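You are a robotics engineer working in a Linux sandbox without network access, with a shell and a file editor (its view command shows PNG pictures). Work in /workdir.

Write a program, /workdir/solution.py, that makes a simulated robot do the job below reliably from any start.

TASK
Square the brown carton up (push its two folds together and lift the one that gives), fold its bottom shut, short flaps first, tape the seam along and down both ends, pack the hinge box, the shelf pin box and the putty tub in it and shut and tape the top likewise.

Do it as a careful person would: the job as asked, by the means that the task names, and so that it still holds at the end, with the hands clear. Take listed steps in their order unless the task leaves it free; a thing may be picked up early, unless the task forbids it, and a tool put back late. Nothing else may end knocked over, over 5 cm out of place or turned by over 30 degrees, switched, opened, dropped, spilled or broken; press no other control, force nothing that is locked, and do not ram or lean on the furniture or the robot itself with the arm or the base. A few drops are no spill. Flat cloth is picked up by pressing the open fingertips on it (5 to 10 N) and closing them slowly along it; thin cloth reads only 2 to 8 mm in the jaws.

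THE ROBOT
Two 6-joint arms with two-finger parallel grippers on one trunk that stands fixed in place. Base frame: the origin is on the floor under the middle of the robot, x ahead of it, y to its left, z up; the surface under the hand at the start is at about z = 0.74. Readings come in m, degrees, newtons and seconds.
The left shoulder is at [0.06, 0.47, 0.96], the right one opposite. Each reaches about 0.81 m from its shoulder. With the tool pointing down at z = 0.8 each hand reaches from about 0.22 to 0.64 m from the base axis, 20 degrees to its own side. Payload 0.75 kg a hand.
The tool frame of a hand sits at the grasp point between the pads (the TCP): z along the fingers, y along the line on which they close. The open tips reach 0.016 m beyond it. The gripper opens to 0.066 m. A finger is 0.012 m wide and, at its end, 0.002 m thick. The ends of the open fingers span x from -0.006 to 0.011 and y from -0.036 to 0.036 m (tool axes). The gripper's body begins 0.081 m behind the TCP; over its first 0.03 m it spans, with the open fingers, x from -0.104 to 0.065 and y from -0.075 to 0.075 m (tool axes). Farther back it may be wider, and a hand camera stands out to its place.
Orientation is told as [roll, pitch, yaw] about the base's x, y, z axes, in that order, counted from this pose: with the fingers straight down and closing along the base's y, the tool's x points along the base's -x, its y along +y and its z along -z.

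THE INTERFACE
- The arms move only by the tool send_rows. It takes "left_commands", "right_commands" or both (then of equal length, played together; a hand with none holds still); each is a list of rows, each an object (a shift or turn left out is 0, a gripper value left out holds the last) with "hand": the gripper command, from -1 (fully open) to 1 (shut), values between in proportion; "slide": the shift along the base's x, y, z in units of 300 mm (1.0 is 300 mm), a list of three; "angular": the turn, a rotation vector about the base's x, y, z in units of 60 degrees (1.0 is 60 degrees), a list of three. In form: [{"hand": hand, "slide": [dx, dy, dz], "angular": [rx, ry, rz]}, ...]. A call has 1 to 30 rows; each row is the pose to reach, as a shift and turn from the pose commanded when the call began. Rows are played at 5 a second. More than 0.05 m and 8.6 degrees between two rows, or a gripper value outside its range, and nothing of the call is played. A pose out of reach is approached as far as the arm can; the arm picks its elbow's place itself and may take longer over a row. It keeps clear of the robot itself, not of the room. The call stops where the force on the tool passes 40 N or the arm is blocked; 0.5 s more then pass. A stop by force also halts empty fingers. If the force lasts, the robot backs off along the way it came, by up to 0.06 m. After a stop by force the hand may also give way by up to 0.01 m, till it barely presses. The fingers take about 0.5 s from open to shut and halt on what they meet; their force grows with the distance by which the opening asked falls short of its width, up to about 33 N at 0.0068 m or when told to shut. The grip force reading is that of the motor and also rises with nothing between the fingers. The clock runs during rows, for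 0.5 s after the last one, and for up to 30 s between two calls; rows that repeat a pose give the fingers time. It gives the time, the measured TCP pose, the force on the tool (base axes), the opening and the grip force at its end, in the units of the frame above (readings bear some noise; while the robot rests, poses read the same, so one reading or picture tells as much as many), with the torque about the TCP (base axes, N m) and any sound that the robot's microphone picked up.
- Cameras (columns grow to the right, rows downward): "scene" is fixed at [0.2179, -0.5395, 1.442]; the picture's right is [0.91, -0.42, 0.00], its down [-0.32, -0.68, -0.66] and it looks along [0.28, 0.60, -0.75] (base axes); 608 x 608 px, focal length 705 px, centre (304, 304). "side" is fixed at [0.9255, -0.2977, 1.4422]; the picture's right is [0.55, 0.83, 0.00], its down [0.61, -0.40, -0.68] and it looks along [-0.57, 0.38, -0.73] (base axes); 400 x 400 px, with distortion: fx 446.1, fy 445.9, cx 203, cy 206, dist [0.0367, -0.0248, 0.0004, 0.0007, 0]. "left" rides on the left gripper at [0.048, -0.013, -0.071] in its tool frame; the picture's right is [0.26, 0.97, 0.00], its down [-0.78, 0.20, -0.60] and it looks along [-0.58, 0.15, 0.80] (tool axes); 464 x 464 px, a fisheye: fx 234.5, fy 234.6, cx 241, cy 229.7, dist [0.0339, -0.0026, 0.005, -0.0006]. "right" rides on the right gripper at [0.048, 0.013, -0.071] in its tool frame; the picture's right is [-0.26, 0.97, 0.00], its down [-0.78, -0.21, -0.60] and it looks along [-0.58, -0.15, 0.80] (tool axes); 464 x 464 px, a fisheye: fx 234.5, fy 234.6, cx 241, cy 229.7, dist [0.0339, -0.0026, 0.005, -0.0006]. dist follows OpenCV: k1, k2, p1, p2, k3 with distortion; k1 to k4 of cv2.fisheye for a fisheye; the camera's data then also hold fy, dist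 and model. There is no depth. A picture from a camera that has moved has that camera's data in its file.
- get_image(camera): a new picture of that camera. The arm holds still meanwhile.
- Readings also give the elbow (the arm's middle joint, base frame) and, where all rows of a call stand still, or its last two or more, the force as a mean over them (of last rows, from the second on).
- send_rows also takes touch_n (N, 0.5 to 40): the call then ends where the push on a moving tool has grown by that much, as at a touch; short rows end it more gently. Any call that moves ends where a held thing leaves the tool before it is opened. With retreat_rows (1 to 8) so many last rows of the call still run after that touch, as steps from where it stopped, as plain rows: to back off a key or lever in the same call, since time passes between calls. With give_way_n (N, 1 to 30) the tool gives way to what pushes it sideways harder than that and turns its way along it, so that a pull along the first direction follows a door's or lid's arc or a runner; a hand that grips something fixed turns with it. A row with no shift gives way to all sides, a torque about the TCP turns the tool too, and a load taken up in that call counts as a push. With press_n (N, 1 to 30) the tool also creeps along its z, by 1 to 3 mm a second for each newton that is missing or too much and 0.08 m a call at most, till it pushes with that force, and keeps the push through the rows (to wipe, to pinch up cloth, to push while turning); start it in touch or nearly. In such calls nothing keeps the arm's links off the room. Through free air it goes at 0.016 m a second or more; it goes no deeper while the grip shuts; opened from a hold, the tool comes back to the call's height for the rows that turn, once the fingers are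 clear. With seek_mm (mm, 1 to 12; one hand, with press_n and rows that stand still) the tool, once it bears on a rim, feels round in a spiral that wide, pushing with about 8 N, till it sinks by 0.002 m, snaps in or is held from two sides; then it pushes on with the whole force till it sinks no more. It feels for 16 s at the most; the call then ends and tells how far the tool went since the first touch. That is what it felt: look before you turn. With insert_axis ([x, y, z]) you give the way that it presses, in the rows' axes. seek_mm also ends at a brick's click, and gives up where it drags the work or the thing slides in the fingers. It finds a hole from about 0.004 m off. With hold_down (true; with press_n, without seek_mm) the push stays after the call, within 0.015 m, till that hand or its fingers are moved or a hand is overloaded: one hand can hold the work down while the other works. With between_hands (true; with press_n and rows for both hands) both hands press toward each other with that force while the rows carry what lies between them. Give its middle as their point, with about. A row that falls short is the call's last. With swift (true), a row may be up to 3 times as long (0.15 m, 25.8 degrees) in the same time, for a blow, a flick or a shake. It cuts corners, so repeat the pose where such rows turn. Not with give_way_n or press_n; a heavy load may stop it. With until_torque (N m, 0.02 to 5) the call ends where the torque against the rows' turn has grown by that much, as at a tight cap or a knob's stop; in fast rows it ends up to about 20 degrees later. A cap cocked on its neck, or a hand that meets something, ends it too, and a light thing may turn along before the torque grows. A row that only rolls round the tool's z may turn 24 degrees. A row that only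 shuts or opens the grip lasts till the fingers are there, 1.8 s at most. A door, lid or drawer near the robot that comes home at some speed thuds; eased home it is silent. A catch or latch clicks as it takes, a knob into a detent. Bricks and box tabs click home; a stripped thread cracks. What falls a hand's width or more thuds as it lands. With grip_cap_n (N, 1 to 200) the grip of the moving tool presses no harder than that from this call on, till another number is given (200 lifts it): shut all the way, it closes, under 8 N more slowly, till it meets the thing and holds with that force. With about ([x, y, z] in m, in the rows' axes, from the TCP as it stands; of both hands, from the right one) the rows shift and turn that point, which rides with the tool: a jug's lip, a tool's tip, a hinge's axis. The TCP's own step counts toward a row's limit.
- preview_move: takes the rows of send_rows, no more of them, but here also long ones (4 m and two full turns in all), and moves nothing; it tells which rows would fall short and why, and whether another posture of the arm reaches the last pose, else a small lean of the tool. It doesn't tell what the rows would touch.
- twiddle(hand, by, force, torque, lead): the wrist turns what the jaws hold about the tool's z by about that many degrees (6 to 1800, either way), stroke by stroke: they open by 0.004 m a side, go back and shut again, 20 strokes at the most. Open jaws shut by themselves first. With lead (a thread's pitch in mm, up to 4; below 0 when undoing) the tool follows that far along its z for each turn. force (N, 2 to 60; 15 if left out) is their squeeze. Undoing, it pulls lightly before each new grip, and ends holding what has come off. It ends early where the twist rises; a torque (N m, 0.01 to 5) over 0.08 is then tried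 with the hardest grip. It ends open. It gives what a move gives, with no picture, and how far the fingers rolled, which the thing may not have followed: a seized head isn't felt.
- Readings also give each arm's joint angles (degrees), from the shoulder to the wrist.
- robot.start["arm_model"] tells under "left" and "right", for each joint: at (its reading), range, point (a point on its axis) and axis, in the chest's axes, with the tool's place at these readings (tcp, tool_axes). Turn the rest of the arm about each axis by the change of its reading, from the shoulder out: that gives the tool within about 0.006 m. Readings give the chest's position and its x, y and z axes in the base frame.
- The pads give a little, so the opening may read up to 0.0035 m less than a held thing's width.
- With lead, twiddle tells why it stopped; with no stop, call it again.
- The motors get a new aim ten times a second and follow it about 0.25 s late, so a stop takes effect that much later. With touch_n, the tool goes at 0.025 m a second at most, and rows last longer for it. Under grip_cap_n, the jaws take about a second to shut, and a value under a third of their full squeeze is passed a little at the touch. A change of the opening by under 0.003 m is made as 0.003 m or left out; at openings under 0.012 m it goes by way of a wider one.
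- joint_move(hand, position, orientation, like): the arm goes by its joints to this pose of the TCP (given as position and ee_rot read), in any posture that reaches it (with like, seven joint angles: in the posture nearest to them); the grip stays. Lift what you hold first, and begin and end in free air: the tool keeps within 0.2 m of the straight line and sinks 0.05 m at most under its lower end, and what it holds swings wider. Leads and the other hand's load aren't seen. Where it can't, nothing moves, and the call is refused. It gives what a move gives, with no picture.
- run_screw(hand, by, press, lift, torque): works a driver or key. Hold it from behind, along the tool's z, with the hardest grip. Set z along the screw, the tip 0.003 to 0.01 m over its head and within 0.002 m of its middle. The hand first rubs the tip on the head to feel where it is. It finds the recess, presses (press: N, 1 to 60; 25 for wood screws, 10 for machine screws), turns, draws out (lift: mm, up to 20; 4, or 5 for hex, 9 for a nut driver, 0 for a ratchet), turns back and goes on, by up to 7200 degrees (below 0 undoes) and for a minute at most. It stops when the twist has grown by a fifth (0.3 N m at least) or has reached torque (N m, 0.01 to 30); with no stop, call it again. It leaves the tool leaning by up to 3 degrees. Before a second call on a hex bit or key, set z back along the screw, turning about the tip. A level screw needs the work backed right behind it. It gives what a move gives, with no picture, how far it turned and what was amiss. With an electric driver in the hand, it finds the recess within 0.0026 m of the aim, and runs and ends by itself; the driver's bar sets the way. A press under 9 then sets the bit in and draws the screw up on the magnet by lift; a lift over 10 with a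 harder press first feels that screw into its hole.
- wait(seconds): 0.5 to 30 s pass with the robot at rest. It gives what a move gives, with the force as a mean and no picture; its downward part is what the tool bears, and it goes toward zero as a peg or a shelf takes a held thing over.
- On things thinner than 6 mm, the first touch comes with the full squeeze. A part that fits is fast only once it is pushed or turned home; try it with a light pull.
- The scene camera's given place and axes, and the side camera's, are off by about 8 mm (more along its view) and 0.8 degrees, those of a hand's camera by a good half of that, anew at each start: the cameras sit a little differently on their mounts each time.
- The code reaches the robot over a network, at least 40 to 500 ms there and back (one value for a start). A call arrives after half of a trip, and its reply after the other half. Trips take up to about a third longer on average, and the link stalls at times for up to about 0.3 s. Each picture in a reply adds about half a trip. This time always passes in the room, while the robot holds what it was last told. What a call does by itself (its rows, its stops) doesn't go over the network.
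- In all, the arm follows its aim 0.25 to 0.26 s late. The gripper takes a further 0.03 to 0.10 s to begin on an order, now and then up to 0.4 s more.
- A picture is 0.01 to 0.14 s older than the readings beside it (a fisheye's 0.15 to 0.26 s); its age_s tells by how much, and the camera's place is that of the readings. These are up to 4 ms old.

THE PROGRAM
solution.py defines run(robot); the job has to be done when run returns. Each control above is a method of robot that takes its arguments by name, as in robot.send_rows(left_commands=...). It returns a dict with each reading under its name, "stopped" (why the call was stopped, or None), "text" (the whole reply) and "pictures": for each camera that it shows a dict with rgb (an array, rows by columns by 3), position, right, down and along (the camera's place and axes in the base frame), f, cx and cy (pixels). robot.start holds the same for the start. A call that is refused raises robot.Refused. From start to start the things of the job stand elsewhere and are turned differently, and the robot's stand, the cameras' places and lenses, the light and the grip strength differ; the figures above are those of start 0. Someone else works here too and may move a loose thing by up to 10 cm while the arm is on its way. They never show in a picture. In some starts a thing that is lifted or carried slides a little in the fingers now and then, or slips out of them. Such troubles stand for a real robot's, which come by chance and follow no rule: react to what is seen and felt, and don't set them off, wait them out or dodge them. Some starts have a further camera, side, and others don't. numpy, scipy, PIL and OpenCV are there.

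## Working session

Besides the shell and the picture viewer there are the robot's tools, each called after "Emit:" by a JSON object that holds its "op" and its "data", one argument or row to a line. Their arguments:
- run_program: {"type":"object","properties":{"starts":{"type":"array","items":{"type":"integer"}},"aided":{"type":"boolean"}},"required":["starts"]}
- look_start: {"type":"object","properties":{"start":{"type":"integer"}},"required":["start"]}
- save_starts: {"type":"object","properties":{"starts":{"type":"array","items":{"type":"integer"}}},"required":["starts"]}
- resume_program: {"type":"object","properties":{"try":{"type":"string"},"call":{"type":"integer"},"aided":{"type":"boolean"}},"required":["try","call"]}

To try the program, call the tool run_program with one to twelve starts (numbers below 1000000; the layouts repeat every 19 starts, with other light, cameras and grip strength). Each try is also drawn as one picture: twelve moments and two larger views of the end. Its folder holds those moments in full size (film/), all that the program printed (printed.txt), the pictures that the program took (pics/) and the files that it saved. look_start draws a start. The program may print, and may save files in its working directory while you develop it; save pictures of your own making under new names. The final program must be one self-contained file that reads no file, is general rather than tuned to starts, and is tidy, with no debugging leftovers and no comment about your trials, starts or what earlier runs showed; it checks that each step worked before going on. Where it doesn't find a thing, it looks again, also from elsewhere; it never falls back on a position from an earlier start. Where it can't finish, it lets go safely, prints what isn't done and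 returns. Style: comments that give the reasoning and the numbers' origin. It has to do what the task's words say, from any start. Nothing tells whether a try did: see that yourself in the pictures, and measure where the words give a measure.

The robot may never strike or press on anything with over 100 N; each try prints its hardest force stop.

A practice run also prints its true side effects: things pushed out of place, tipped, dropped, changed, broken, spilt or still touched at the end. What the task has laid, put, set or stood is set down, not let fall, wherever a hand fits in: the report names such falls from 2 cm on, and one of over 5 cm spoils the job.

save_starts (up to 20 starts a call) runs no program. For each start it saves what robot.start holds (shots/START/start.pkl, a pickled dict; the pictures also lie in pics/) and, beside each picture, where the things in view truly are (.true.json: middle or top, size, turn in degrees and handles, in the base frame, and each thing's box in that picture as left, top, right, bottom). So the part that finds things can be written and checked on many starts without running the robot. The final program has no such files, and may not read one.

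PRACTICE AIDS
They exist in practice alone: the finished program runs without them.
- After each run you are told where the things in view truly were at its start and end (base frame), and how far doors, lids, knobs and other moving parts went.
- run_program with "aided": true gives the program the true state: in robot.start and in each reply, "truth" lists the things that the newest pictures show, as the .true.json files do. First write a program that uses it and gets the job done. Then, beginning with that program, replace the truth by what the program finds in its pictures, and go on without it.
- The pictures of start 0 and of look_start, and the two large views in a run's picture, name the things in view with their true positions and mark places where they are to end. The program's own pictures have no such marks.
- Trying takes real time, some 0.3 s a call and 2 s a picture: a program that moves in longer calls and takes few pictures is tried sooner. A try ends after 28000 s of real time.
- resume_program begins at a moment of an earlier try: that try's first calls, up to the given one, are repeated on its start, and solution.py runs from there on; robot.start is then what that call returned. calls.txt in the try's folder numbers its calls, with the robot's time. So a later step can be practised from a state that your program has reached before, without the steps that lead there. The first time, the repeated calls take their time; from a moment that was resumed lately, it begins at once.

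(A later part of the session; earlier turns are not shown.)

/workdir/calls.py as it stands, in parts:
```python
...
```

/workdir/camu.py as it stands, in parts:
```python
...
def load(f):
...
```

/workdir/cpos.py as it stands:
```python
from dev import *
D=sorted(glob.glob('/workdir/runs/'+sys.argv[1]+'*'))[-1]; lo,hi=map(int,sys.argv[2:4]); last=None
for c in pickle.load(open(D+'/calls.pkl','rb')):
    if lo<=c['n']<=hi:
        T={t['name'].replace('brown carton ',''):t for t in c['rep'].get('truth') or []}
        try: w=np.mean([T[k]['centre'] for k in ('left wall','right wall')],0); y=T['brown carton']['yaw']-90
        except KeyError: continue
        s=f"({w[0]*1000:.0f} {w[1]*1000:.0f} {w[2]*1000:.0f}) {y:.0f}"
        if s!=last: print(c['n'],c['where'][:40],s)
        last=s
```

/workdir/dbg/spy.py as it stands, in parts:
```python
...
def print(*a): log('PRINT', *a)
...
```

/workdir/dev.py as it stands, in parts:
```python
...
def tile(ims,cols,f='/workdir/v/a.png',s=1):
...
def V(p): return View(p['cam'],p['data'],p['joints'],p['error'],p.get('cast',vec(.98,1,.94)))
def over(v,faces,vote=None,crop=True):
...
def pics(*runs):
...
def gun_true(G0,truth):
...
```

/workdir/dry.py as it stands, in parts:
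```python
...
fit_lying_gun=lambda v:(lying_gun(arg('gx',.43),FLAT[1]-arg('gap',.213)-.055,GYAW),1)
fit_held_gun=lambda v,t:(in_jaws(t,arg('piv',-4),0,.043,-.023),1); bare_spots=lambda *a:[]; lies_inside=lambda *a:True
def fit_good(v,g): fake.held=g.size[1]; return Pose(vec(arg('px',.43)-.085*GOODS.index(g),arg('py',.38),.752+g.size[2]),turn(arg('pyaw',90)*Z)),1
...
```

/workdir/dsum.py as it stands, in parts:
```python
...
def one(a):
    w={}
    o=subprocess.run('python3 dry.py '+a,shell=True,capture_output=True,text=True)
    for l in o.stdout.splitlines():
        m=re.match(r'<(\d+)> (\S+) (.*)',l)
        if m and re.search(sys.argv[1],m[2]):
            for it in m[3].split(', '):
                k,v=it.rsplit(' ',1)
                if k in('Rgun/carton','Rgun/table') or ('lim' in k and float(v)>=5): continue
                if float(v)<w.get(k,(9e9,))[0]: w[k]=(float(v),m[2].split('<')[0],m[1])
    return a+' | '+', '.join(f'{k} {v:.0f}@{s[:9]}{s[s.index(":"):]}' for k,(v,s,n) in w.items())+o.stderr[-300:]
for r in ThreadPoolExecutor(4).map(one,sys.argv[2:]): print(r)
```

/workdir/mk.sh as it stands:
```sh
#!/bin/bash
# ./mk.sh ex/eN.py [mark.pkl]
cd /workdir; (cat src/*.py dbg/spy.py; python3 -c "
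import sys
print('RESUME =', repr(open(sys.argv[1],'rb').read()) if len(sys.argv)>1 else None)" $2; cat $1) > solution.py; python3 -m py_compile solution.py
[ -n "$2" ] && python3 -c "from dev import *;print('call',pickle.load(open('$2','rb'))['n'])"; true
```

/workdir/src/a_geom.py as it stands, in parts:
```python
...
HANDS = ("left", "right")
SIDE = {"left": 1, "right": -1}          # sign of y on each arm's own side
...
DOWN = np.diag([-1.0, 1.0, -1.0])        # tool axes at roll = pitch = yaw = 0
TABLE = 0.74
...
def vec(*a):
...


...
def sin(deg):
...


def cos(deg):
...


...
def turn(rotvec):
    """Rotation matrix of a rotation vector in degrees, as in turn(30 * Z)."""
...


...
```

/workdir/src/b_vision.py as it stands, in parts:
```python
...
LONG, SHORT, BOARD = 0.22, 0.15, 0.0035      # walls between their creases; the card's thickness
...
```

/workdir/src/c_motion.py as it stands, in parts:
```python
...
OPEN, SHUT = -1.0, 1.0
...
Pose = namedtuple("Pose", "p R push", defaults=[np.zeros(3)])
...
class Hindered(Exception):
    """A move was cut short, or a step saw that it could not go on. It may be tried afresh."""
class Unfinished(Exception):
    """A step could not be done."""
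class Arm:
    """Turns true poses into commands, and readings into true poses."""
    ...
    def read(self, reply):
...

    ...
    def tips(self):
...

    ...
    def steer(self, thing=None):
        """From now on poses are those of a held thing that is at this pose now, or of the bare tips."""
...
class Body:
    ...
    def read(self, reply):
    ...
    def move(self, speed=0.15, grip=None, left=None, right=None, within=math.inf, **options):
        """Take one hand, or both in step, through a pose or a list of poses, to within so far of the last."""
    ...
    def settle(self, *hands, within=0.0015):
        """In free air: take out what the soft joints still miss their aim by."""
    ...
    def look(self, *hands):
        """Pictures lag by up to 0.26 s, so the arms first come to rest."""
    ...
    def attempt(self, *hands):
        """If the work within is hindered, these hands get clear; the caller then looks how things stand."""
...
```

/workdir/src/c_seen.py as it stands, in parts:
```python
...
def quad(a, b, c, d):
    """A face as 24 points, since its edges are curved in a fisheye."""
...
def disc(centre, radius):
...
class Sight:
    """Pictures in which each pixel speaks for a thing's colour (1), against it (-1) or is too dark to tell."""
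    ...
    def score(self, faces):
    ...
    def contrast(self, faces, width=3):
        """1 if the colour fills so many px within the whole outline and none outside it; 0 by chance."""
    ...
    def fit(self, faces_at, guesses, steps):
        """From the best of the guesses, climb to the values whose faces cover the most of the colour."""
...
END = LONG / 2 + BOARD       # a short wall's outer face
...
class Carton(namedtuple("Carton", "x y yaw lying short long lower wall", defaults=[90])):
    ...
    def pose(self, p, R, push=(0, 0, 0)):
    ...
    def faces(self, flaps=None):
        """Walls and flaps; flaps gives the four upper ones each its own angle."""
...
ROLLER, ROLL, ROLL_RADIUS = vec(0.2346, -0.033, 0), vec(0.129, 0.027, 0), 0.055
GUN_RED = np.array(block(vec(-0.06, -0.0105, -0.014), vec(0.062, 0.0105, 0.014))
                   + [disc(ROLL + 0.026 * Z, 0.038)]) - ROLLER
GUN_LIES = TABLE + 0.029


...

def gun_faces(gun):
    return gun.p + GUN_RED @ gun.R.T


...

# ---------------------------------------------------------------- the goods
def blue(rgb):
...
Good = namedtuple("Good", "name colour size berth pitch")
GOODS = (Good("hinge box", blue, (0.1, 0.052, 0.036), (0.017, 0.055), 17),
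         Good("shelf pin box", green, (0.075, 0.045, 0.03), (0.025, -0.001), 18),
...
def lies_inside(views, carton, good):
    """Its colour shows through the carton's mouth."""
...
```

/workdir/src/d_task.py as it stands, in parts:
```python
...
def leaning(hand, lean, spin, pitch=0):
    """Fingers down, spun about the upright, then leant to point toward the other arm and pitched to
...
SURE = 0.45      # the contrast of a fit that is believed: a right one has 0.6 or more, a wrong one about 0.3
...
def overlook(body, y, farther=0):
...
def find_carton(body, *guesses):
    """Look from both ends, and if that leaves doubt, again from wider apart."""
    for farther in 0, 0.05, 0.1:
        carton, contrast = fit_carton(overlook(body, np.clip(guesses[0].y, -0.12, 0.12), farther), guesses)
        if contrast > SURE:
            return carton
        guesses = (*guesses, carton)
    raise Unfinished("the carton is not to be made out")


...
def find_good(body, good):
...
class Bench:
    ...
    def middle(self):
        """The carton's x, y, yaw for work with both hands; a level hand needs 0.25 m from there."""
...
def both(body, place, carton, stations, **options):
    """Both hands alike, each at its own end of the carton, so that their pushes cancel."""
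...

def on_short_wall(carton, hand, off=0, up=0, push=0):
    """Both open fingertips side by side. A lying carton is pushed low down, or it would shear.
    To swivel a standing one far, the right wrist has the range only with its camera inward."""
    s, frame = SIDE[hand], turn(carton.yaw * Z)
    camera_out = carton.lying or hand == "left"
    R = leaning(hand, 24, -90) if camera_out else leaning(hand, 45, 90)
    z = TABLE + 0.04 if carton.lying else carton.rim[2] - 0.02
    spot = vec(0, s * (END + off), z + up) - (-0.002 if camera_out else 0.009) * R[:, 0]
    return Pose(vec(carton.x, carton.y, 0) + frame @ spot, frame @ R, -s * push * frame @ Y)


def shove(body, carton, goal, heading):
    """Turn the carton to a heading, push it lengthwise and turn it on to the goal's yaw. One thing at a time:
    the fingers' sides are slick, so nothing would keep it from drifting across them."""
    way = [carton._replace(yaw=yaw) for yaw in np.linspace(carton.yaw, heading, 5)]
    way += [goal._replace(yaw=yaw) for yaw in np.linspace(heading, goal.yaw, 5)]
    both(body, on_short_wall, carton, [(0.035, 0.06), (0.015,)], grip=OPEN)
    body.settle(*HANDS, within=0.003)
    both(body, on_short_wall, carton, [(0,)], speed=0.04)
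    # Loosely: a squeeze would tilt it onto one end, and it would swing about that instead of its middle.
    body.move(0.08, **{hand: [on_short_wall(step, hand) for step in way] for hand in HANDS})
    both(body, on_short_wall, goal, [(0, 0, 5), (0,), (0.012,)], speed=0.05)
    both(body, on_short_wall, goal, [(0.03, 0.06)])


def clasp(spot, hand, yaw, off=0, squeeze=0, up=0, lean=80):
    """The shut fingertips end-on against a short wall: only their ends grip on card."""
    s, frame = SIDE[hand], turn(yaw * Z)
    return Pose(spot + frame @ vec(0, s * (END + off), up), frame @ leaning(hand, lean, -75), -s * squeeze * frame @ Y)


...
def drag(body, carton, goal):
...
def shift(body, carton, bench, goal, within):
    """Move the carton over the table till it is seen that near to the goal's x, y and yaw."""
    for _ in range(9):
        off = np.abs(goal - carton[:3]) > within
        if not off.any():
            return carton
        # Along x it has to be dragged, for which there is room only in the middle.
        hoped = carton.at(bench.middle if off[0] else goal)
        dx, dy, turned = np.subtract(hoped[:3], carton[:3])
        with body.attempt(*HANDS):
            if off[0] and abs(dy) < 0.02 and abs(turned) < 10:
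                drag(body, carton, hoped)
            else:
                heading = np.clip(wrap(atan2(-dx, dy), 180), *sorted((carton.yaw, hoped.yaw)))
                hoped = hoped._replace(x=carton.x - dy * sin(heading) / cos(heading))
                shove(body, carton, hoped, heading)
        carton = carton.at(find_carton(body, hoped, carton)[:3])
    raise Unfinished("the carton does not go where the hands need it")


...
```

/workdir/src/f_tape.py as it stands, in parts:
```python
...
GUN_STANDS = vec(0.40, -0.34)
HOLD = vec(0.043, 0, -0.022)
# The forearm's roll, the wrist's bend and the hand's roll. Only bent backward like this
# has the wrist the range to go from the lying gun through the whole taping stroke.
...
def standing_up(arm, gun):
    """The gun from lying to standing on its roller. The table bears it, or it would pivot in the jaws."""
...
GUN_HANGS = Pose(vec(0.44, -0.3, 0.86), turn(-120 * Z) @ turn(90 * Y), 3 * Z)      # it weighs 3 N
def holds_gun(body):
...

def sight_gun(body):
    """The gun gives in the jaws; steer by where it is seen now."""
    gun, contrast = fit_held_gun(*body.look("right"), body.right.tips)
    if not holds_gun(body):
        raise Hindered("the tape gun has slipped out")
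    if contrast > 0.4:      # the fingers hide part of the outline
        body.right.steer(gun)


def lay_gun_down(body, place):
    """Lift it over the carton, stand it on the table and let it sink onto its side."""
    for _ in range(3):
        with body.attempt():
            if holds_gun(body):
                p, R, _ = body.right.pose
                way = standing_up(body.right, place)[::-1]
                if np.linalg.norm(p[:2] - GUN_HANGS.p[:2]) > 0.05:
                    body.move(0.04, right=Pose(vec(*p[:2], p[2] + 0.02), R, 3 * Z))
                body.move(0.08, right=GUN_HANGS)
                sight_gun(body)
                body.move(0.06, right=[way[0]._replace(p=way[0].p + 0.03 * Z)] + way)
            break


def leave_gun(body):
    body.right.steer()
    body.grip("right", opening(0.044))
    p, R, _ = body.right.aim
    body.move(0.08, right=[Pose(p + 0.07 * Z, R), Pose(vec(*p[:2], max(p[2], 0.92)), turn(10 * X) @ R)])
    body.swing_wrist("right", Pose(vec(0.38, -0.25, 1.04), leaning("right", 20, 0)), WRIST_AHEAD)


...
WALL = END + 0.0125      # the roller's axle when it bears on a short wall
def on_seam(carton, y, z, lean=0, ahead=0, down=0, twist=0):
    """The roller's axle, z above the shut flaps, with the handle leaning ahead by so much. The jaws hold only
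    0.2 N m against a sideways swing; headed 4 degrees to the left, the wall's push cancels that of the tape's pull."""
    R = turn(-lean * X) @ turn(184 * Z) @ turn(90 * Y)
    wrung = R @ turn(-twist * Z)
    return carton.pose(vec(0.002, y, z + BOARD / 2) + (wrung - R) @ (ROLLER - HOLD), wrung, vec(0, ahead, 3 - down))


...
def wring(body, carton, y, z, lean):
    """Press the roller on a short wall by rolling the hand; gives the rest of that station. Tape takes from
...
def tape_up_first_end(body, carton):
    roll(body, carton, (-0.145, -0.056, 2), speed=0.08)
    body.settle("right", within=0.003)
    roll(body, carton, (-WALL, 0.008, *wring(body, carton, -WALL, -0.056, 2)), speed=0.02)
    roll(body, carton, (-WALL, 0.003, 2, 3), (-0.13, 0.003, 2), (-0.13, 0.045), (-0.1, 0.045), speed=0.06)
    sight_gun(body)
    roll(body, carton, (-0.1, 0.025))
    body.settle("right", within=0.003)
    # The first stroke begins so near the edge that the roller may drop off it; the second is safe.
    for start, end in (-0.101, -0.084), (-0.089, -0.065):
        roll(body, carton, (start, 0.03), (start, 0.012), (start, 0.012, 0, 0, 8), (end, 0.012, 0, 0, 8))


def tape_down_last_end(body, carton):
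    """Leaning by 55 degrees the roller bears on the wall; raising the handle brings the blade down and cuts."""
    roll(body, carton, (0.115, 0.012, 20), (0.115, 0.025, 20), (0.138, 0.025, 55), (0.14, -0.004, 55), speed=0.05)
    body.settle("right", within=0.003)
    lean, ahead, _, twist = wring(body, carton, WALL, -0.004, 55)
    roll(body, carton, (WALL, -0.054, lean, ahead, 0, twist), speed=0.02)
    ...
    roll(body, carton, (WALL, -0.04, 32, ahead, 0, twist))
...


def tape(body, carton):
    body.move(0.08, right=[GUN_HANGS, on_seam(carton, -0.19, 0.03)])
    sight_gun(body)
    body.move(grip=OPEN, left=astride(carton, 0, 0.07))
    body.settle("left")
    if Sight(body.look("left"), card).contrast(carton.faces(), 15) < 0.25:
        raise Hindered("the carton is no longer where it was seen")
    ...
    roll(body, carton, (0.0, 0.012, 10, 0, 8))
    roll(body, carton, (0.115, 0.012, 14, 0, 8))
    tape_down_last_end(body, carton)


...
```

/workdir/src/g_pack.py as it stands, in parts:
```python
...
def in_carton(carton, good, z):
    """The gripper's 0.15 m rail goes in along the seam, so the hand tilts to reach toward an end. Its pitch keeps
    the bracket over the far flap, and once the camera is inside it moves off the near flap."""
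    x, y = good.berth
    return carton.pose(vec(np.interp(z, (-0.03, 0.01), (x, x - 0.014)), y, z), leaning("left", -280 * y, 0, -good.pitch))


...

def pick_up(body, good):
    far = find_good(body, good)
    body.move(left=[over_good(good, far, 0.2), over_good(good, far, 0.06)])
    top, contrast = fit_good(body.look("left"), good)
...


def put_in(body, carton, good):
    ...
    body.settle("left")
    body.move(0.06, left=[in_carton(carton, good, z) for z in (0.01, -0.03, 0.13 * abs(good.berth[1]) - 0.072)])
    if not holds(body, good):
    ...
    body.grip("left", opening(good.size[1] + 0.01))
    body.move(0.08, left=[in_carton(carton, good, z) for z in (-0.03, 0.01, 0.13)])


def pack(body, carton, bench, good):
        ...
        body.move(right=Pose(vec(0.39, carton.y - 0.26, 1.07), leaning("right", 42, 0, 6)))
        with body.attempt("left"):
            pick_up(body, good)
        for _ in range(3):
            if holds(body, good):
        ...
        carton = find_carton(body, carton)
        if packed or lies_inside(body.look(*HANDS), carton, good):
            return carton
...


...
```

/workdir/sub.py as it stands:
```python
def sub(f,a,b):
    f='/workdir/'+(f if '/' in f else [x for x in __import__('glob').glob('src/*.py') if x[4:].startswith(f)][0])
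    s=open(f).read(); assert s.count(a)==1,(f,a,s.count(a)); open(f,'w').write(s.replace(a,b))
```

```bash
cd /workdir; cat > t26.py <<'E'
from dev import *
def amber(rgb):
    r, g, b = np.moveaxis(rgb, 2, 0)
    return ((r - b) / (r + b + 0.02) - TH) / 0.08
def in_jaws(tips, pivot=-2, slid=0):
    R = tips.R @ DOWN @ turn(180 * Z) @ turn(pivot * Y)
    return Pose(tips.p + R @ (ROLLER - HOLD + slid * X), R)
def model(w=.024):
    rim = np.r_[disc(ROLL, ROLL_RADIUS), disc(ROLLER, .0125)][::2] - ROLLER
    return np.array([(a - w * Z, a + w * Z, b + w * Z, b - w * Z) for a, b in zip(rim, rim[1:])])
G=model(); faces=lambda g: g.p+G@g.R.T
P=[(D,p) for D,p in pics('054','055','056','057','058','062','063','064') if p['cam']=='left' and np.linalg.norm(p['poses']['right'].R[:,0]+Z)<.3 and p['poses']['right'].p[2]>p['poses']['left'].p[2]-.06 and np.linalg.norm(p['poses']['right'].p-p['poses']['left'].p)<.25]
C={}
for TH in .45,.55,.5:
  ims=[]; print(TH)
  for D,p in P:
    if D not in C: C[D]=pickle.load(open(f'runs/{D}/calls.pkl','rb'))
    c=[c for c in C[D] if c['n']<p['n']][-1]; a=Arm('right'); a.__dict__.update(c['arms']['right']); a.read(c['rep']); tips=a.tips
    v=V(p); s=Sight([v],amber); x=s.fit(lambda x: faces(in_jaws(tips,*x)),[(pv,0) for pv in range(-20,21,4)],(3,.005)); g=in_jaws(tips,*x); T=gun_true(g.R,p['truth'])
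    print(D[1:3]+'/'+D[9:],(T.R.T@(g.p-T.p)*1000).round().astype(int)[::2],f'{s.contrast(faces(g)):.2f}',end='; ')
    ims+=[over(v,faces(g),s.votes[0],crop=False)[150:400,100:260]]
  print()
tile(ims[-24:],8)
E
python3 t26.py
```

```text
0.45
54/5 [3 2] 0.27; 54/5 [ 3 -4] 0.29; 54/5 [ 2 -3] 0.24; 54/5 [0 8] 0.20; 54/7 [-1  3] 0.28; 54/8 [-1  8] 0.31; 55/5 [ 1 11] 0.24; 56/5 [ 0 -1] 0.19; 57/5 [3 4] 0.39; 58/5 [-1  8] 0.16; 62/5 [2 6] 0.23; 63/5 [ 3 -3] 0.23; 63/5 [ 3 -1] 0.25; 64/13 [ 1 -1] 0.19; 64/13 [ 3 -7] 0.22; 64/4 [1 5] 0.26; 64/4 [2 3] 0.29; 64/4 [-4 -1] 0.24; 64/8 [-2  4] 0.28; 64/9 [2 5] 0.17; 64/9 [3 1] 0.21; 64/9 [1 7] 0.16; 
0.55
54/5 [4 0] 0.18; 54/5 [ 2 -5] 0.12; 54/5 [ 5 -3] 0.16; 54/5 [4 7] 0.18; 54/7 [0 1] 0.17; 54/8 [1 5] 0.14; 55/5 [ 1 11] 0.14; 56/5 [-10   0] 0.25; 57/5 [-2  5] 0.15; 58/5 [2 7] 0.12; 62/5 [-1  3] 0.13; 63/5 [ 1 -3] 0.09; 63/5 [ 3 -1] 0.12; 64/13 [ 3 -1] 0.11; 64/13 [  1 -10] 0.11; 64/4 [1 5] 0.11; 64/4 [3 3] 0.13; 64/4 [-1 -2] 0.11; 64/8 [-1  3] 0.09; 64/9 [2 5] 0.04; 64/9 [0 0] 0.06; 64/9 [2 4] 0.04; 
0.5
54/5 [2 3] 0.16; 54/5 [ 2 -5] 0.19; 54/5 [-1 -4] 0.17; 54/5 [4 7] 0.25; 54/7 [0 2] 0.23; 54/8 [0 8] 0.23; 55/5 [ 1 11] 0.20; 56/5 [-2 -1] 0.18; 57/5 [2 6] 0.25; 58/5 [4 8] 0.20; 62/5 [5 5] 0.22; 63/5 [ 4 -4] 0.19; 63/5 [ 3 -1] 0.19; 64/13 [ 2 -4] 0.12; 64/13 [ 1 -9] 0.14; 64/4 [4 5] 0.22; 64/4 [3 3] 0.23; 64/4 [-1  0] 0.13; 64/8 [-2  5] 0.19; 64/9 [2 5] 0.10; 64/9 [3 1] 0.12; 64/9 [1 5] 0.10; 
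```

View /workdir/v/a.png

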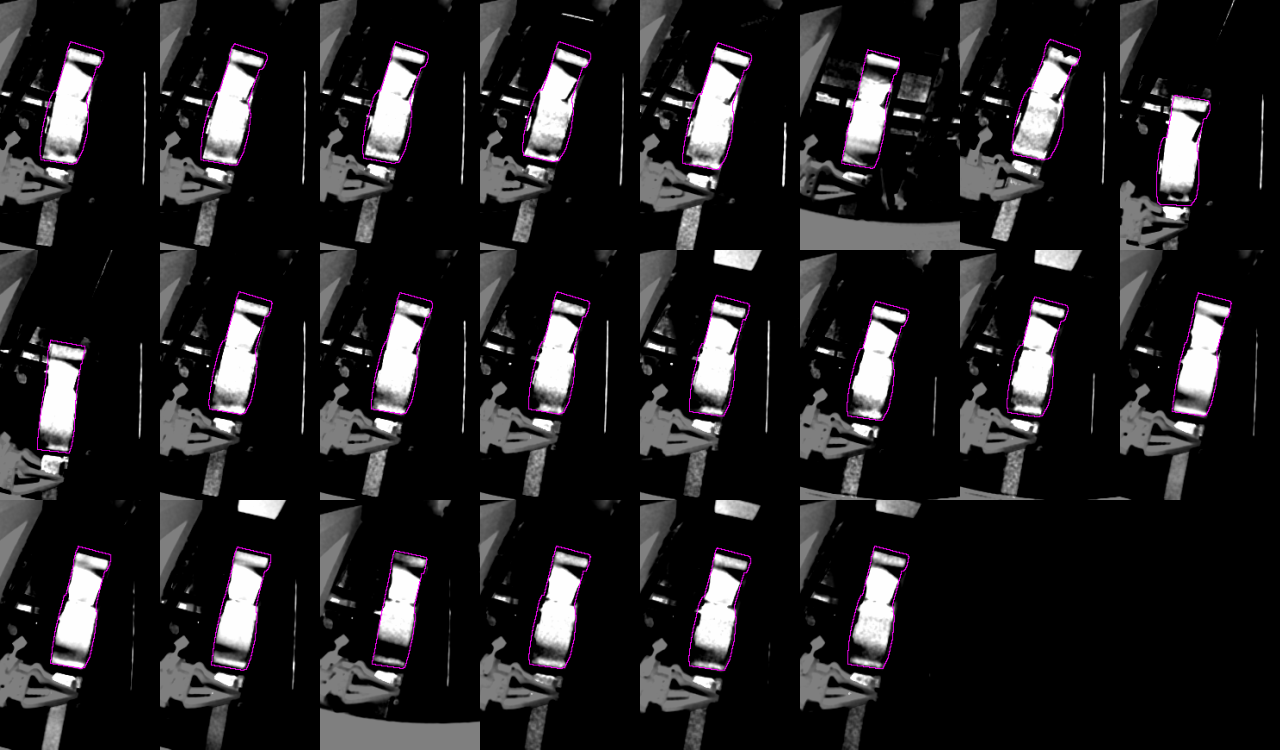

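```bash
cd /workdir; python3 - <<'E'
exec(open('t26.py').read().split('C={}')[0])
import re
C={}; S=[]
for D,p in P:
    if D not in C: C[D]=pickle.load(open(f'runs/{D}/calls.pkl','rb'))
    c=[c for c in C[D] if c['n']<p['n']][-1]; a=Arm('right'); a.__dict__.update(c['arms']['right']); a.read(c['rep'])
    e={'13':(6,4),'5':(-2,1.5),'8':(-3,-1)}.get(D[9:],(0,0))
    S.append((V(p),a.tips,gun_true(in_jaws(a.tips).R,p['truth']),vec(*e,0)/1000))
strip=np.array([quad(vec(.011,0,-.024),vec(.011,0,.024),vec(-.06,.01,.024),vec(-.06,.01,-.024))])
for TH in .3,.38:
  E={}
  for v,tips,T,e in S:
    s=Sight([v],amber); x=s.fit(lambda x: faces(in_jaws(tips,*x)),[(pv,0) for pv in range(-20,21,4)],(3,.005)); g=in_jaws(tips,*x)
    def add(k,g,F): E.setdefault(k,[]).append([*(T.R.T@(g.p-T.p-e)*1000),s.contrast(F)*100])
    add('2',g,faces(g))
    def at(x): g=in_jaws(tips,*x[:2]); return Pose(g.p+x[2]*g.R[:,2],g.R)
    h=at(s.fit(lambda x: faces(at(x)),[(*x,0)],(3,.005,.005))); add('3',h,faces(h))
    f=lambda g:g.p+strip@g.R.T
    h=in_jaws(tips,*s.fit(lambda x: f(in_jaws(tips,*x)),[x],(2,1e-6))); h=in_jaws(tips,max(np.arange(-15,15,.25),key=lambda pv:s.score(f(in_jaws(tips,pv,x[1])))),x[1]); add('strip',h,f(h))
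  for k,e in E.items(): e=np.array(e); print(TH,k,'mean',e.mean(0).round(1),'sd',e.std(0).round(1),'min',e.min(0).round(),'max',e.max(0).round())
E
```

```text
0.3 2 mean [-0.7 -4.2  3.1 34.6] sd [ 3.2  2.3  3.3 10. ] min [-13. -10.  -3.  18.] max [ 5.  1.  9. 61.]
0.3 3 mean [-0.7 -4.2  3.  35. ] sd [ 3.   2.3  3.1 10.2] min [-12. -10.  -3.  19.] max [ 5.  1.  9. 64.]
0.3 strip mean [-0.9 -4.3  4.  35.9] sd [3.2 2.3 3.3 8.3] min [-14. -10.  -2.  23.] max [ 5.  1. 11. 56.]
0.38 2 mean [ 0.7 -4.2  3.  30.2] sd [1.7 2.3 3.3 8.6] min [ -2. -10.  -4.  19.] max [ 5.  1.  8. 49.]
0.38 3 mean [ 1.  -4.2  2.9 31. ] sd [1.7 2.3 3.3 8.4] min [ -2. -10.  -4.  21.] max [ 5.  1.  8. 49.]
0.38 strip mean [ 0.6 -4.3  4.  29.3] sd [1.7 2.3 3.5 6.7] min [ -2. -10.  -2.  13.] max [ 4.  1. 13. 44.]
```

```bash
cd /workdir; python3 - <<'E'
from sub import sub
s=open('src/c_seen.py').read()
a=s.index('def in_jaws'); b=s.index('# ---------------------------------------------------------------- the goods')
s=s[:a]+'''def amber(rgb):
    r, _, b = np.moveaxis(rgb, 2, 0)
    return ((r - b) / (r + b + 0.02) - 0.38) / 0.08


def in_jaws(tips, pivot=-2, slid=0):
    """The held gun, turned about the jaws' closing axis and slid out along its handle. It mostly droops to -2."""
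    R = tips.R @ DOWN @ turn(180 * Z) @ turn(pivot * Y)
    return Pose(tips.p + R @ (ROLLER - HOLD + vec(slid, 0.004, 0)), R)


def fit_held_gun(view, tips):
    """Where the roller is, from the tape that runs down to it as the other hand sees it head-on."""
    def faces(hold):
        return gun_faces(in_jaws(tips, *hold), GUN_TAPE)

    sight = Sight([view], amber)
    hold = sight.fit(faces, [(pivot, 0.004) for pivot in range(-20, 21, 4)], (3, 0.005))
    return Pose(in_jaws(tips, *hold).p, in_jaws(tips).R), sight.contrast(faces(hold))


'''+s[b:]
open('src/c_seen.py','w').write(s)
sub('c_s','''def gun_faces(gun):
    return gun.p + GUN_RED @ gun.R.T''','''def gun_faces(gun, faces=GUN_RED):
    return gun.p + faces @ gun.R.T''')
sub('c_s','''GUN_LIES = TABLE + 0.029
''','''TAPE_RUN = np.r_[disc(ROLL - ROLLER, ROLL_RADIUS), disc(0 * Z, 0.0125)][::2]
GUN_TAPE = np.array([(a - 0.024 * Z, a + 0.024 * Z, b + 0.024 * Z, b - 0.024 * Z) for a, b in zip(TAPE_RUN, TAPE_RUN[1:])])
GUN_LIES = TABLE + 0.029
HOLD = vec(0.043, 0, -0.022)
''')
sub('f_','HOLD = vec(0.043, 0, -0.022)\n','')
s=open('src/f_tape.py').read()
a=s.index('def sight_gun'); b=s.index('def leave_gun')
s=s[:a]+'''def sight_gun(body):
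    """The gun gives in the jaws; steer by where the left hand sees it now. Gives that picture."""
    view, = body.look("left")
    if not holds_gun(body):
        raise Hindered("the tape gun has slipped out")
    gun, contrast = fit_held_gun(view, body.right.tips)
    if contrast > 0.12:      # glints break up much of the outline
        body.right.steer(gun)
    return view


def lay_gun_down(body, place):
    """Stand it on the table and let it sink onto its side. By now it has slid out by about a centimetre."""
    body.right.steer(in_jaws(body.right.tips, slid=0.01))
    way = standing_up(body.right, place)[::-1]
    way = [GUN_HANGS, way[0]._replace(p=way[0].p + 0.03 * Z), *way]
    for _ in range(5):
        with body.attempt():
            if holds_gun(body):
                p, R, _ = body.right.pose
                on_table = p[2] < TABLE + 0.05
                first = np.argmax([np.trace(pose.R.T @ R) for pose in way[2:]]) + 2 if on_table else 0
                body.move(0.07, right=way[first:])
            return


'''+s[b:]
open('src/f_tape.py','w').write(s)
sub('f_','''    body.move(0.08, right=[GUN_HANGS, on_seam(carton, -0.19, 0.03)])
    sight_gun(body)
''','''    body.right.steer(in_jaws(body.right.tips))
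    body.move(0.08, right=[GUN_HANGS, on_seam(carton, -0.19, 0.03)])
''')
sub('f_','Sight(body.look("left"), card)','Sight([sight_gun(body)], card)')
sub('f_','vec(0.002, y, z + BOARD / 2)','vec(0, y, z + BOARD / 2)')
sub('f_','(-WALL, 0.008, *wring(body, carton, -WALL, -0.056, 2))','(-WALL, 0.002, *wring(body, carton, -WALL, -0.054, 2))')
sub('f_','(-0.145, -0.056, 2)','(-0.145, -0.054, 2)')
sub('f_','(-WALL, 0.003, 2, 3), (-0.13, 0.003, 2), (-0.13, 0.045)','(-WALL, -0.004, 2, 3), (-0.132, -0.004, 2), (-0.132, 0.045)')
sub('f_','(-0.101, -0.084), (-0.089, -0.065)','(-0.106, -0.087), (-0.093, -0.066)')
sub('f_','(0.115, 0.012, 14, 0, 8)','(0.11, 0.012, 14, 0, 8)')
sub('f_','(0.115, 0.012, 20), (0.115, 0.025, 20), (0.138, 0.025, 55), (0.14, -0.004, 55)','(0.108, 0.012, 20), (0.108, 0.025, 20), (0.135, 0.025, 55), (0.137, -0.004, 55)')
E
sed -i "s/in_jaws(t,arg('piv',-4),0,.043,-.023)/Pose(in_jaws(t,arg('piv',-2),.005).p,in_jaws(t).R)/" dry.py
python3 calls.py 064_start9 495 498 | cut -c1-120;  python3 calls.py 064_start9 579 584 | cut -c1-120; python3 calls.py 064_start13 316 336 'front top' hinge| cut -d' ' -f1-8,16- | cut -c1-120;  python3 cpos.py 064_start13 309 391
```

```text
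495 L(370 153 823)e(0 1 0)F(-4 2 0)w66 R(378 -82 817)e(2 -0 0)F(-3 -4 2)w66  
496 L(297 73 823)e(1 2 0)F(-3 6 0)w66 R(465 -105 815)e(5 -6 -2)F(-8 -6 1)w66  
497 L(287 80 820)e(-0 1 -3)F(3 -5 -2)w66 R(469 -109 817)e(2 -2 -1)F(-9 -5 2)w66  
498 L(275 93 883)e(-1 1 -0)F(3 -5 -3)w66 R(481 -122 869)e(1 -2 -9)F(2 1 -3)w66  
579 L(425 156 827)e(2 0 -0)F(-4 1 4)w0 R(421 -91 827)e(-0 0 -1)F(0 0 2)w0  
580 L(424 156 828)e(1 -0 0)F(-4 1 4)w0 R(421 -91 827)e(-0 0 -1)F(2 0 2)w0  
581 L(423 144 828)e(-0 -2 1)F(-6 9 6)w0 R(422 -80 827)e(1 0 -0)F(-3 -7 3)w0  
582 L(382 144 828)e(-1 -2 0)F(3 3 -6)w0 R(381 -82 827)e(-2 -0 -1)F(5 -1 -5)w0  
583 L(375 153 828)e(-1 -1 -2)F(4 -2 -6)w0 R(374 -90 827)e(-2 -1 -3)F(2 2 -6)w0  
584 L(376 186 927)e(-0 0 -1)F(0 1 -3)w0 R(377 -122 926)e(1 0 -2)F(1 -0 -4)w0  
317 L(356 286 802)e(-1 -1 1)F(2 -1 3)w66 front top=0 hinge box=(350 285 770)y180t0  
318 L(356 287 800)e(-2 0 -1)F(-2 0 1)w66 front top=0 hinge box=(350 285 770)y180t0  
319 L(358 287 800)e(1 0 -1)F(2 -2 2)w66 front top=0 hinge box=(350 285 770)y180t0  
320 L(359 288 782)e(2 2 1)F(1 -1 2)w66 front top=0 hinge box=(350 285 770)y180t0  
321 L(357 287 781)e(-0 -0 -0)F(0 0 2)w66 front top=0 hinge box=(350 285 770)y180t0  
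322 L(357 285 780)e(-0 -2 -1)F(0 -0 4)w51 front top=0 hinge box=(349 284 770)y180t0  
323 L(355 286 981)e(-2 -1 -0)F(1 1 -3)w51 front top=0 hinge box=(349 285 971)y180t0  
324 L(373 46 971)e(-2 0 -3)F(-4 10 -5)w51 front top=0 hinge box=(362 47 961)y-176t15  
325 L(375 46 974)e(1 0 0)F(-5 11 -5)w51 front top=0 hinge box=(364 47 964)y-176t16  
326 L(401 42 833)e(12 -4 54)F(0 -0 -4)w51 front top=23 hinge box=(389 42 823)y-177t13  stopped in row 17 (left hand): th
327 L(394 33 1012)e(3 -3 -8)F(-0 4 -1)w51 front top=18 hinge box=(385 29 1002)y-178t11  
328 L(394 33 1006)e(0 1 -6)F(5 -9 -0)w51 front top=18 hinge box=(383 32 997)y-177t12  
329 L(373 46 963)e(-2 0 -11)F(7 -14 0)w51 front top=18 hinge box=(361 47 953)y-176t16  
330 L(375 43 972)e(0 -3 -1)F(1 -2 -4)w51 front top=18 hinge box=(363 44 962)y-176t15  
331 L(374 46 972)e(-1 -0 -1)F(6 -13 1)w51 front top=18 hinge box=(362 46 963)y-176t15  
332 L(374 46 973)e(-1 0 -1)F(3 -4 -3)w51 front top=18 hinge box=(362 47 963)y-176t15  
333 L(400 43 803)e(11 -3 24)F(2 -0 23)w51 front top=61 hinge box=(380 41 796)y-165t39  
334 L(400 44 799)e(12 -2 20)F(3 -0 18)w59 front top=66 hinge box=(362 41 765)y-169t0  
335 L(375 47 965)e(1 1 -9)F(-2 5 -4)w59 front top=33 hinge box=(360 42 765)y-170t0  
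336 L(375 47 970)e(1 1 -4)F(-4 9 -3)w66 front top=33 hinge box=(360 42 765)y-170t0  
310 pack:3<job:13 (368 -13 792) -1
326 put_in:4<pack:9 (390 -12 792) -1
327 withdraw:6<attempt:7 (385 -10 792) 1
333 put_in:4<pack:9 (362 -12 792) 6
334 grip:1<put_in:7 (360 -12 792) 6
335 put_in:8<pack:9 (358 -10 792) 5
359 put_in:4<pack:9 (352 -10 792) 6
383 put_in:4<pack:9 (348 -9 792) 6
384 grip:1<put_in:7 (346 -9 792) 6
```

```bash
cd /workdir; python3 - <<'E'
from sub import sub
s=open('src/d_task.py').read()
a=s.index('def on_short_wall'); b=s.index('def clasp')
s=s[:a]+'''def on_short_wall(carton, hand, off=0, up=0, push=0):
    """Both open fingertips side by side. A lying carton is pushed low down, or it would shear."""
    s, frame, R = SIDE[hand], turn(carton.yaw * Z), leaning(hand, 24, -90)
    z = TABLE + 0.04 if carton.lying else carton.rim[2] - 0.02
    spot = vec(0, s * (END + off), z + up) + 0.002 * R[:, 0]
    return Pose(vec(carton.x, carton.y, 0) + frame @ spot, frame @ R, -s * push * frame @ Y)


def round_corner(carton, hand, off=0, up=0, push=0):
    """One open fingertip on each side of an upright edge. The right wrist would pass
    through straight if it leant as far as the left, so its slimmer side leads."""
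    s, (lean, spin, front) = SIDE[hand], (35, -90, -0.002) if hand == "left" else (14, 90, 0.009)
    R = turn(-33 * Z) @ leaning(hand, lean, spin)
    spot = s * vec(SHORT / 2 + BOARD + off - 0.033 * cos(33), END + off - 0.033 * sin(33), 0)
    return carton.pose(spot + (up - 0.02) * Z - front * R[:, 0], R, -s * push * vec(0.3, 1, 0))


def shove(body, hold, *places):
    """Loosely between both hands: a squeeze would tilt the carton onto one end, about which it would swing."""
    way = [places[0].at(place) for a, b in zip(places, places[1:]) for place in np.linspace(a[:3], b[:3], 7)]
    both(body, hold, way[0], [(0.03, 0.06), (0.014,)], grip=OPEN)
    body.settle(*HANDS, within=0.003)
    body.move(0.06, **{hand: [hold(step, hand) for step in way] for hand in HANDS})
    both(body, hold, way[-1], [(0, 0, 4), (0,), (0.012,)], speed=0.05)
    both(body, hold, way[-1], [(0.03, 0.06)])


'''+s[b:]
a=s.index('        # Along x it has to be dragged'); b=s.index('        carton = carton.at(find_carton(body, hoped')
s=s[:a]+'''        hoped = carton.at(goal)
        with body.attempt(*HANDS):
            if carton.long >= 40 and not carton.lying:
                # With the flaps out of the way, two opposite corners guide it in every direction.
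                shove(body, round_corner, carton, hoped)
            elif off[0] and np.all(np.abs(bench.middle - carton[:3])[1:] < (0.02, 10)):
                # The fingers' sides are slick, so along x it has to be dragged; only the middle has room for that.
                drag(body, carton, hoped := carton.at(bench.middle))
            else:
                hoped = carton._replace(y=bench.middle[1] if off[0] else goal[1], yaw=0)
                shove(body, on_short_wall, carton, carton._replace(yaw=0), hoped)
'''+s[b:]
open('src/d_task.py','w').write(s)
sub('d_','''        if contrast > SURE:
            return top
    raise Unfinished(f"the {good.name} is not to be seen")
''','''        if contrast > SURE:
            return top
    raise Unfinished(f"the {good.name} is not to be seen")
''')
sub('g_','''Its pitch keeps
    the bracket over the far flap, and once the camera is inside it moves off the near flap."""''','''Its pitch keeps
    the bracket high. The good enters midway between the long flaps, then moves on to make room for the camera."""''')
sub('g_','np.interp(z, (-0.03, 0.01), (x, x - 0.014))','np.interp(z, (0.035, 0.075), (x, x - 0.016))')
sub('g_','for z in (0.01, -0.03, 0.13 * abs','for z in (0.075, 0.035, 0.13 * abs')
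sub('g_','for z in (-0.03, 0.01, 0.13)','for z in (0.035, 0.13)')
sub('c_s','(0.017, 0.055), 17)','(0.019, 0.055), 16)')
sub('g_','''def pick_up(body, good):
    far = find_good(body, good)
''','''def pick_up(body, good, far):
''')
sub('g_','''        with body.attempt("left"):
            pick_up(body, good)
''','''        try:
            top = find_good(body, good)
        except Unfinished:
            if lies_inside(overlook(body, carton.y), carton, good):      # it slipped out over the carton
                return carton
            raise
        with body.attempt("left"):
            pick_up(body, good, top)
''')
sub('g_','if packed or lies_inside(body.look(*HANDS), carton, good):','if packed:')
E
./mk.sh ex/none.py; python3 dsum.py 'shove|tape|gun|seal|lift' '' 'y=.03 g=23 gx=.47 piv=5' 'y=-.07 gap=.26 g=-3 gx=.37 piv=-9' 'y=.03 g=0 gx=.37' 'y=-.07 gap=.26 g=22 gx=.48'
```

```text
 | 
y=.03 g=23 gx=.47 piv=5 | 
y=-.07 gap=.26 g=-3 gx=.37 piv=-9 | 
y=.03 g=0 gx=.37 | 
y=-.07 gap=.26 g=22 gx=.48 | 
```

```bash
cd /workdir; python3 dry.py -v | grep -E 'shove|EXC|time|Gave|Backing|put_in|lay_gun' | cut -c1-170
```

```text
[12] EXC TypeError('only length-1 arrays can be converted to Python scalars') ['run:1425', 'job:1436', 'square_up:959', 'push_open:932', 'reach_folds:906', 'sin:28']
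time 39 calls 12
```

```bash
cd /workdir; sed -i 's/FLAT/FLATC/g' dry.py; sed -i "s/+o.stderr\[-300:\]/+o.stderr[-300:]+' '.join(l[:200] for l in o.stdout.splitlines() if re.search('EXC|Gave|Backing',l))[:300]/" dsum.py;  python3 dry.py -v | grep -E 'shove|EXC|time|Gave|Backing|put_in|lay_gun' | cut -c1-170; python3 dsum.py 'reach_f|push_op|shove|tape|gun|seal|lift' 'y=.03 g=23 gx=.47 piv=5' 'y=-.07 gap=.26 g=-3 gx=.37 piv=-9' 'y=.03 g=0 gx=.37' 'y=-.07 gap=.26 g=22 gx=.48'
```

```text
<37> shove:3<shift:16  L(28 23 119 41 33 -96) R(47 37 91 28 37 -63)
<38> shove:5<shift:16  L(36 27 111 37 33 -84) R(44 33 99 31 35 -70)
<39> shove:6<shift:16  L(35 26 113 38 33 -86) R(43 32 101 32 34 -72)
<40> shove:7<shift:16  L(32 17 113 32 41 -80) R(41 23 102 28 41 -68)
<67> shove:3<shift:10 R lim7 -4, R -step -355, right -rowdeg -10 L(26 34 76 36 78 -107) R(58 15 100 -0 51 -179)
<68> shove:5<shift:10 R lim7 -5, R -step -354, right -rowdeg -9 L(44 11 113 38 32 -64) R(39 25 85 14 64 113)
<69> shove:6<shift:10  L(42 10 116 40 32 -67) R(38 23 88 14 63 111)
<70> shove:7<shift:10  L(39 1 114 33 42 -61) R(35 17 86 13 72 111)
<113> lay_gun_down:11<seal:11 Rgun/table 6 R(-7 21 123 -87 -83 35)
<114> lay_gun_down:11<seal:11 R lim6 6, R lim5 7, Rgun/table -1 R(23 17 121 -168 -55 10)
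<115> lay_gun_down:11<seal:11 R lim5 7, Rgun/table -3 R(22 21 129 -168 -31 4)
<121> shove:3<shift:10  L(42 9 116 40 32 -68) R(38 23 89 14 63 111)
<122> shove:5<shift:10 R lim7 -5, R -step -354, right -rowdeg -9 L(28 33 78 36 76 -106) R(57 19 95 -0 53 -180)
<123> shove:6<shift:10 R lim7 -5 L(26 34 76 36 77 -107) R(58 16 99 -0 51 -179)
<124> shove:7<shift:10 R lim7 -4 L(24 32 67 34 88 -103) R(59 8 99 -0 60 -178)
<145> put_in:2<pack:15  L(59 32 60 -21 93 61)
<146> put_in:4<pack:15 Lcam/carton 2, Lbracket/carton 2 L(57 45 74 -23 67 70)
<147> grip:1<put_in:7 Lbracket/carton 2, Lcam/carton 2 L(57 45 74 -23 67 70)
<148> put_in:8<pack:15 Lbracket/carton 1, Lcam/carton 2 L(59 32 60 -21 93 61)
<158> put_in:2<pack:15  L(59 31 61 -16 79 61)
<159> put_in:4<pack:15 Lcam/carton 5, Lbracket/carton 1 L(58 45 76 -19 51 69)
<160> grip:1<put_in:7 Lbracket/carton 1, Lcam/carton 5 L(58 45 76 -19 51 69)
<161> put_in:8<pack:15 Lbracket/carton 2, Lcam/carton 5 L(59 31 61 -16 79 61)
<171> put_in:2<pack:15  L(59 31 63 -8 62 58)
<172> put_in:4<pack:15 Lcam/carton 6, Lrail/carton 8, Lbracket/carton 1 L(57 45 76 -11 35 62)
<173> grip:1<put_in:7 Lrail/carton 8, Lbracket/carton 1, Lcam/carton 6 L(57 45 76 -11 35 62)
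<174> put_in:8<pack:15 Lrail/carton 8, Lbracket/carton 1, Lcam/carton 6 L(59 31 63 -8 62 58)
<196> shove:3<shift:10 R lim7 -4, R -step -355, right -rowdeg -10 L(26 40 80 37 70 -114) R(58 23 105 -0 39 -179)
<197> shove:5<shift:10 R lim7 -5, R -step -353, right -rowdeg -9 L(44 21 117 57 23 -85) R(39 31 90 15 53 110)
<198> shove:6<shift:10  L(42 19 119 60 23 -89) R(38 29 93 16 52 108)
<199> shove:7<shift:10  L(39 9 120 46 31 -76) R(35 21 94 15 60 107)
<242> lay_gun_down:11<seal:11 Rgun/table 6 R(-5 23 116 -94 -84 41)
<243> lay_gun_down:11<seal:11 R lim6 6, R lim5 7, Rgun/table -3 R(22 18 126 -167 -42 5)
<244> lay_gun_down:11<seal:11 R lim5 7, Rgun/table -3 R(22 21 129 -168 -31 4)
time 696 calls 249
y=.03 g=23 gx=.47 piv=5 | Rbracket/roll 1@push_open:15, R lim7 -5@shove:3:3, R -step -356@shove:5:5, right -rowdeg -11@shove:3:3, R lim6 -0@lay_gun_d:11, Rgun/placard 4@seal:8:8, R elbow 38@inspect_t:2, Rbracket/placard 10@inspect_t:2
y=-.07 gap=.26 g=-3 gx=.37 piv=-9 | Rbracket/roll 2@push_open:15, R lim7 1@shove:3:3, R lim5 3@leave_gun:4, Rgun/plate 4@lay_gun_d:11, R elbow 38@inspect_t:2, Rrail/carton 2@shove:5:5, Rcam/carton 4@shove:5:5, Lrail/carton 2@shove:5:5, Lcam/carton 4@shove:5:5, Rbracket/placard 10@inspect_t:2
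y=.03 g=0 gx=.37 | Rbracket/roll 1@push_open:15, R lim7 -5@shove:3:3, R -step -356@shove:5:5, right -rowdeg -11@shove:3:3, Rgun/plate 5@lay_gun_d:11, R lim5 4@leave_gun:4, R elbow 38@inspect_t:2, Rbracket/placard 10@inspect_t:2
y=-.07 gap=.26 g=22 gx=.48 | Rbracket/roll 2@push_open:15, R lim7 1@shove:3:3, R lim6 -2@lay_gun_d:11, R elbow 38@inspect_t:2, Rrail/carton 2@shove:5:5, Rcam/carton 4@shove:5:5, Lrail/carton 2@shove:5:5, Lcam/carton 4@shove:5:5, Rbracket/placard 10@inspect_t:2
```

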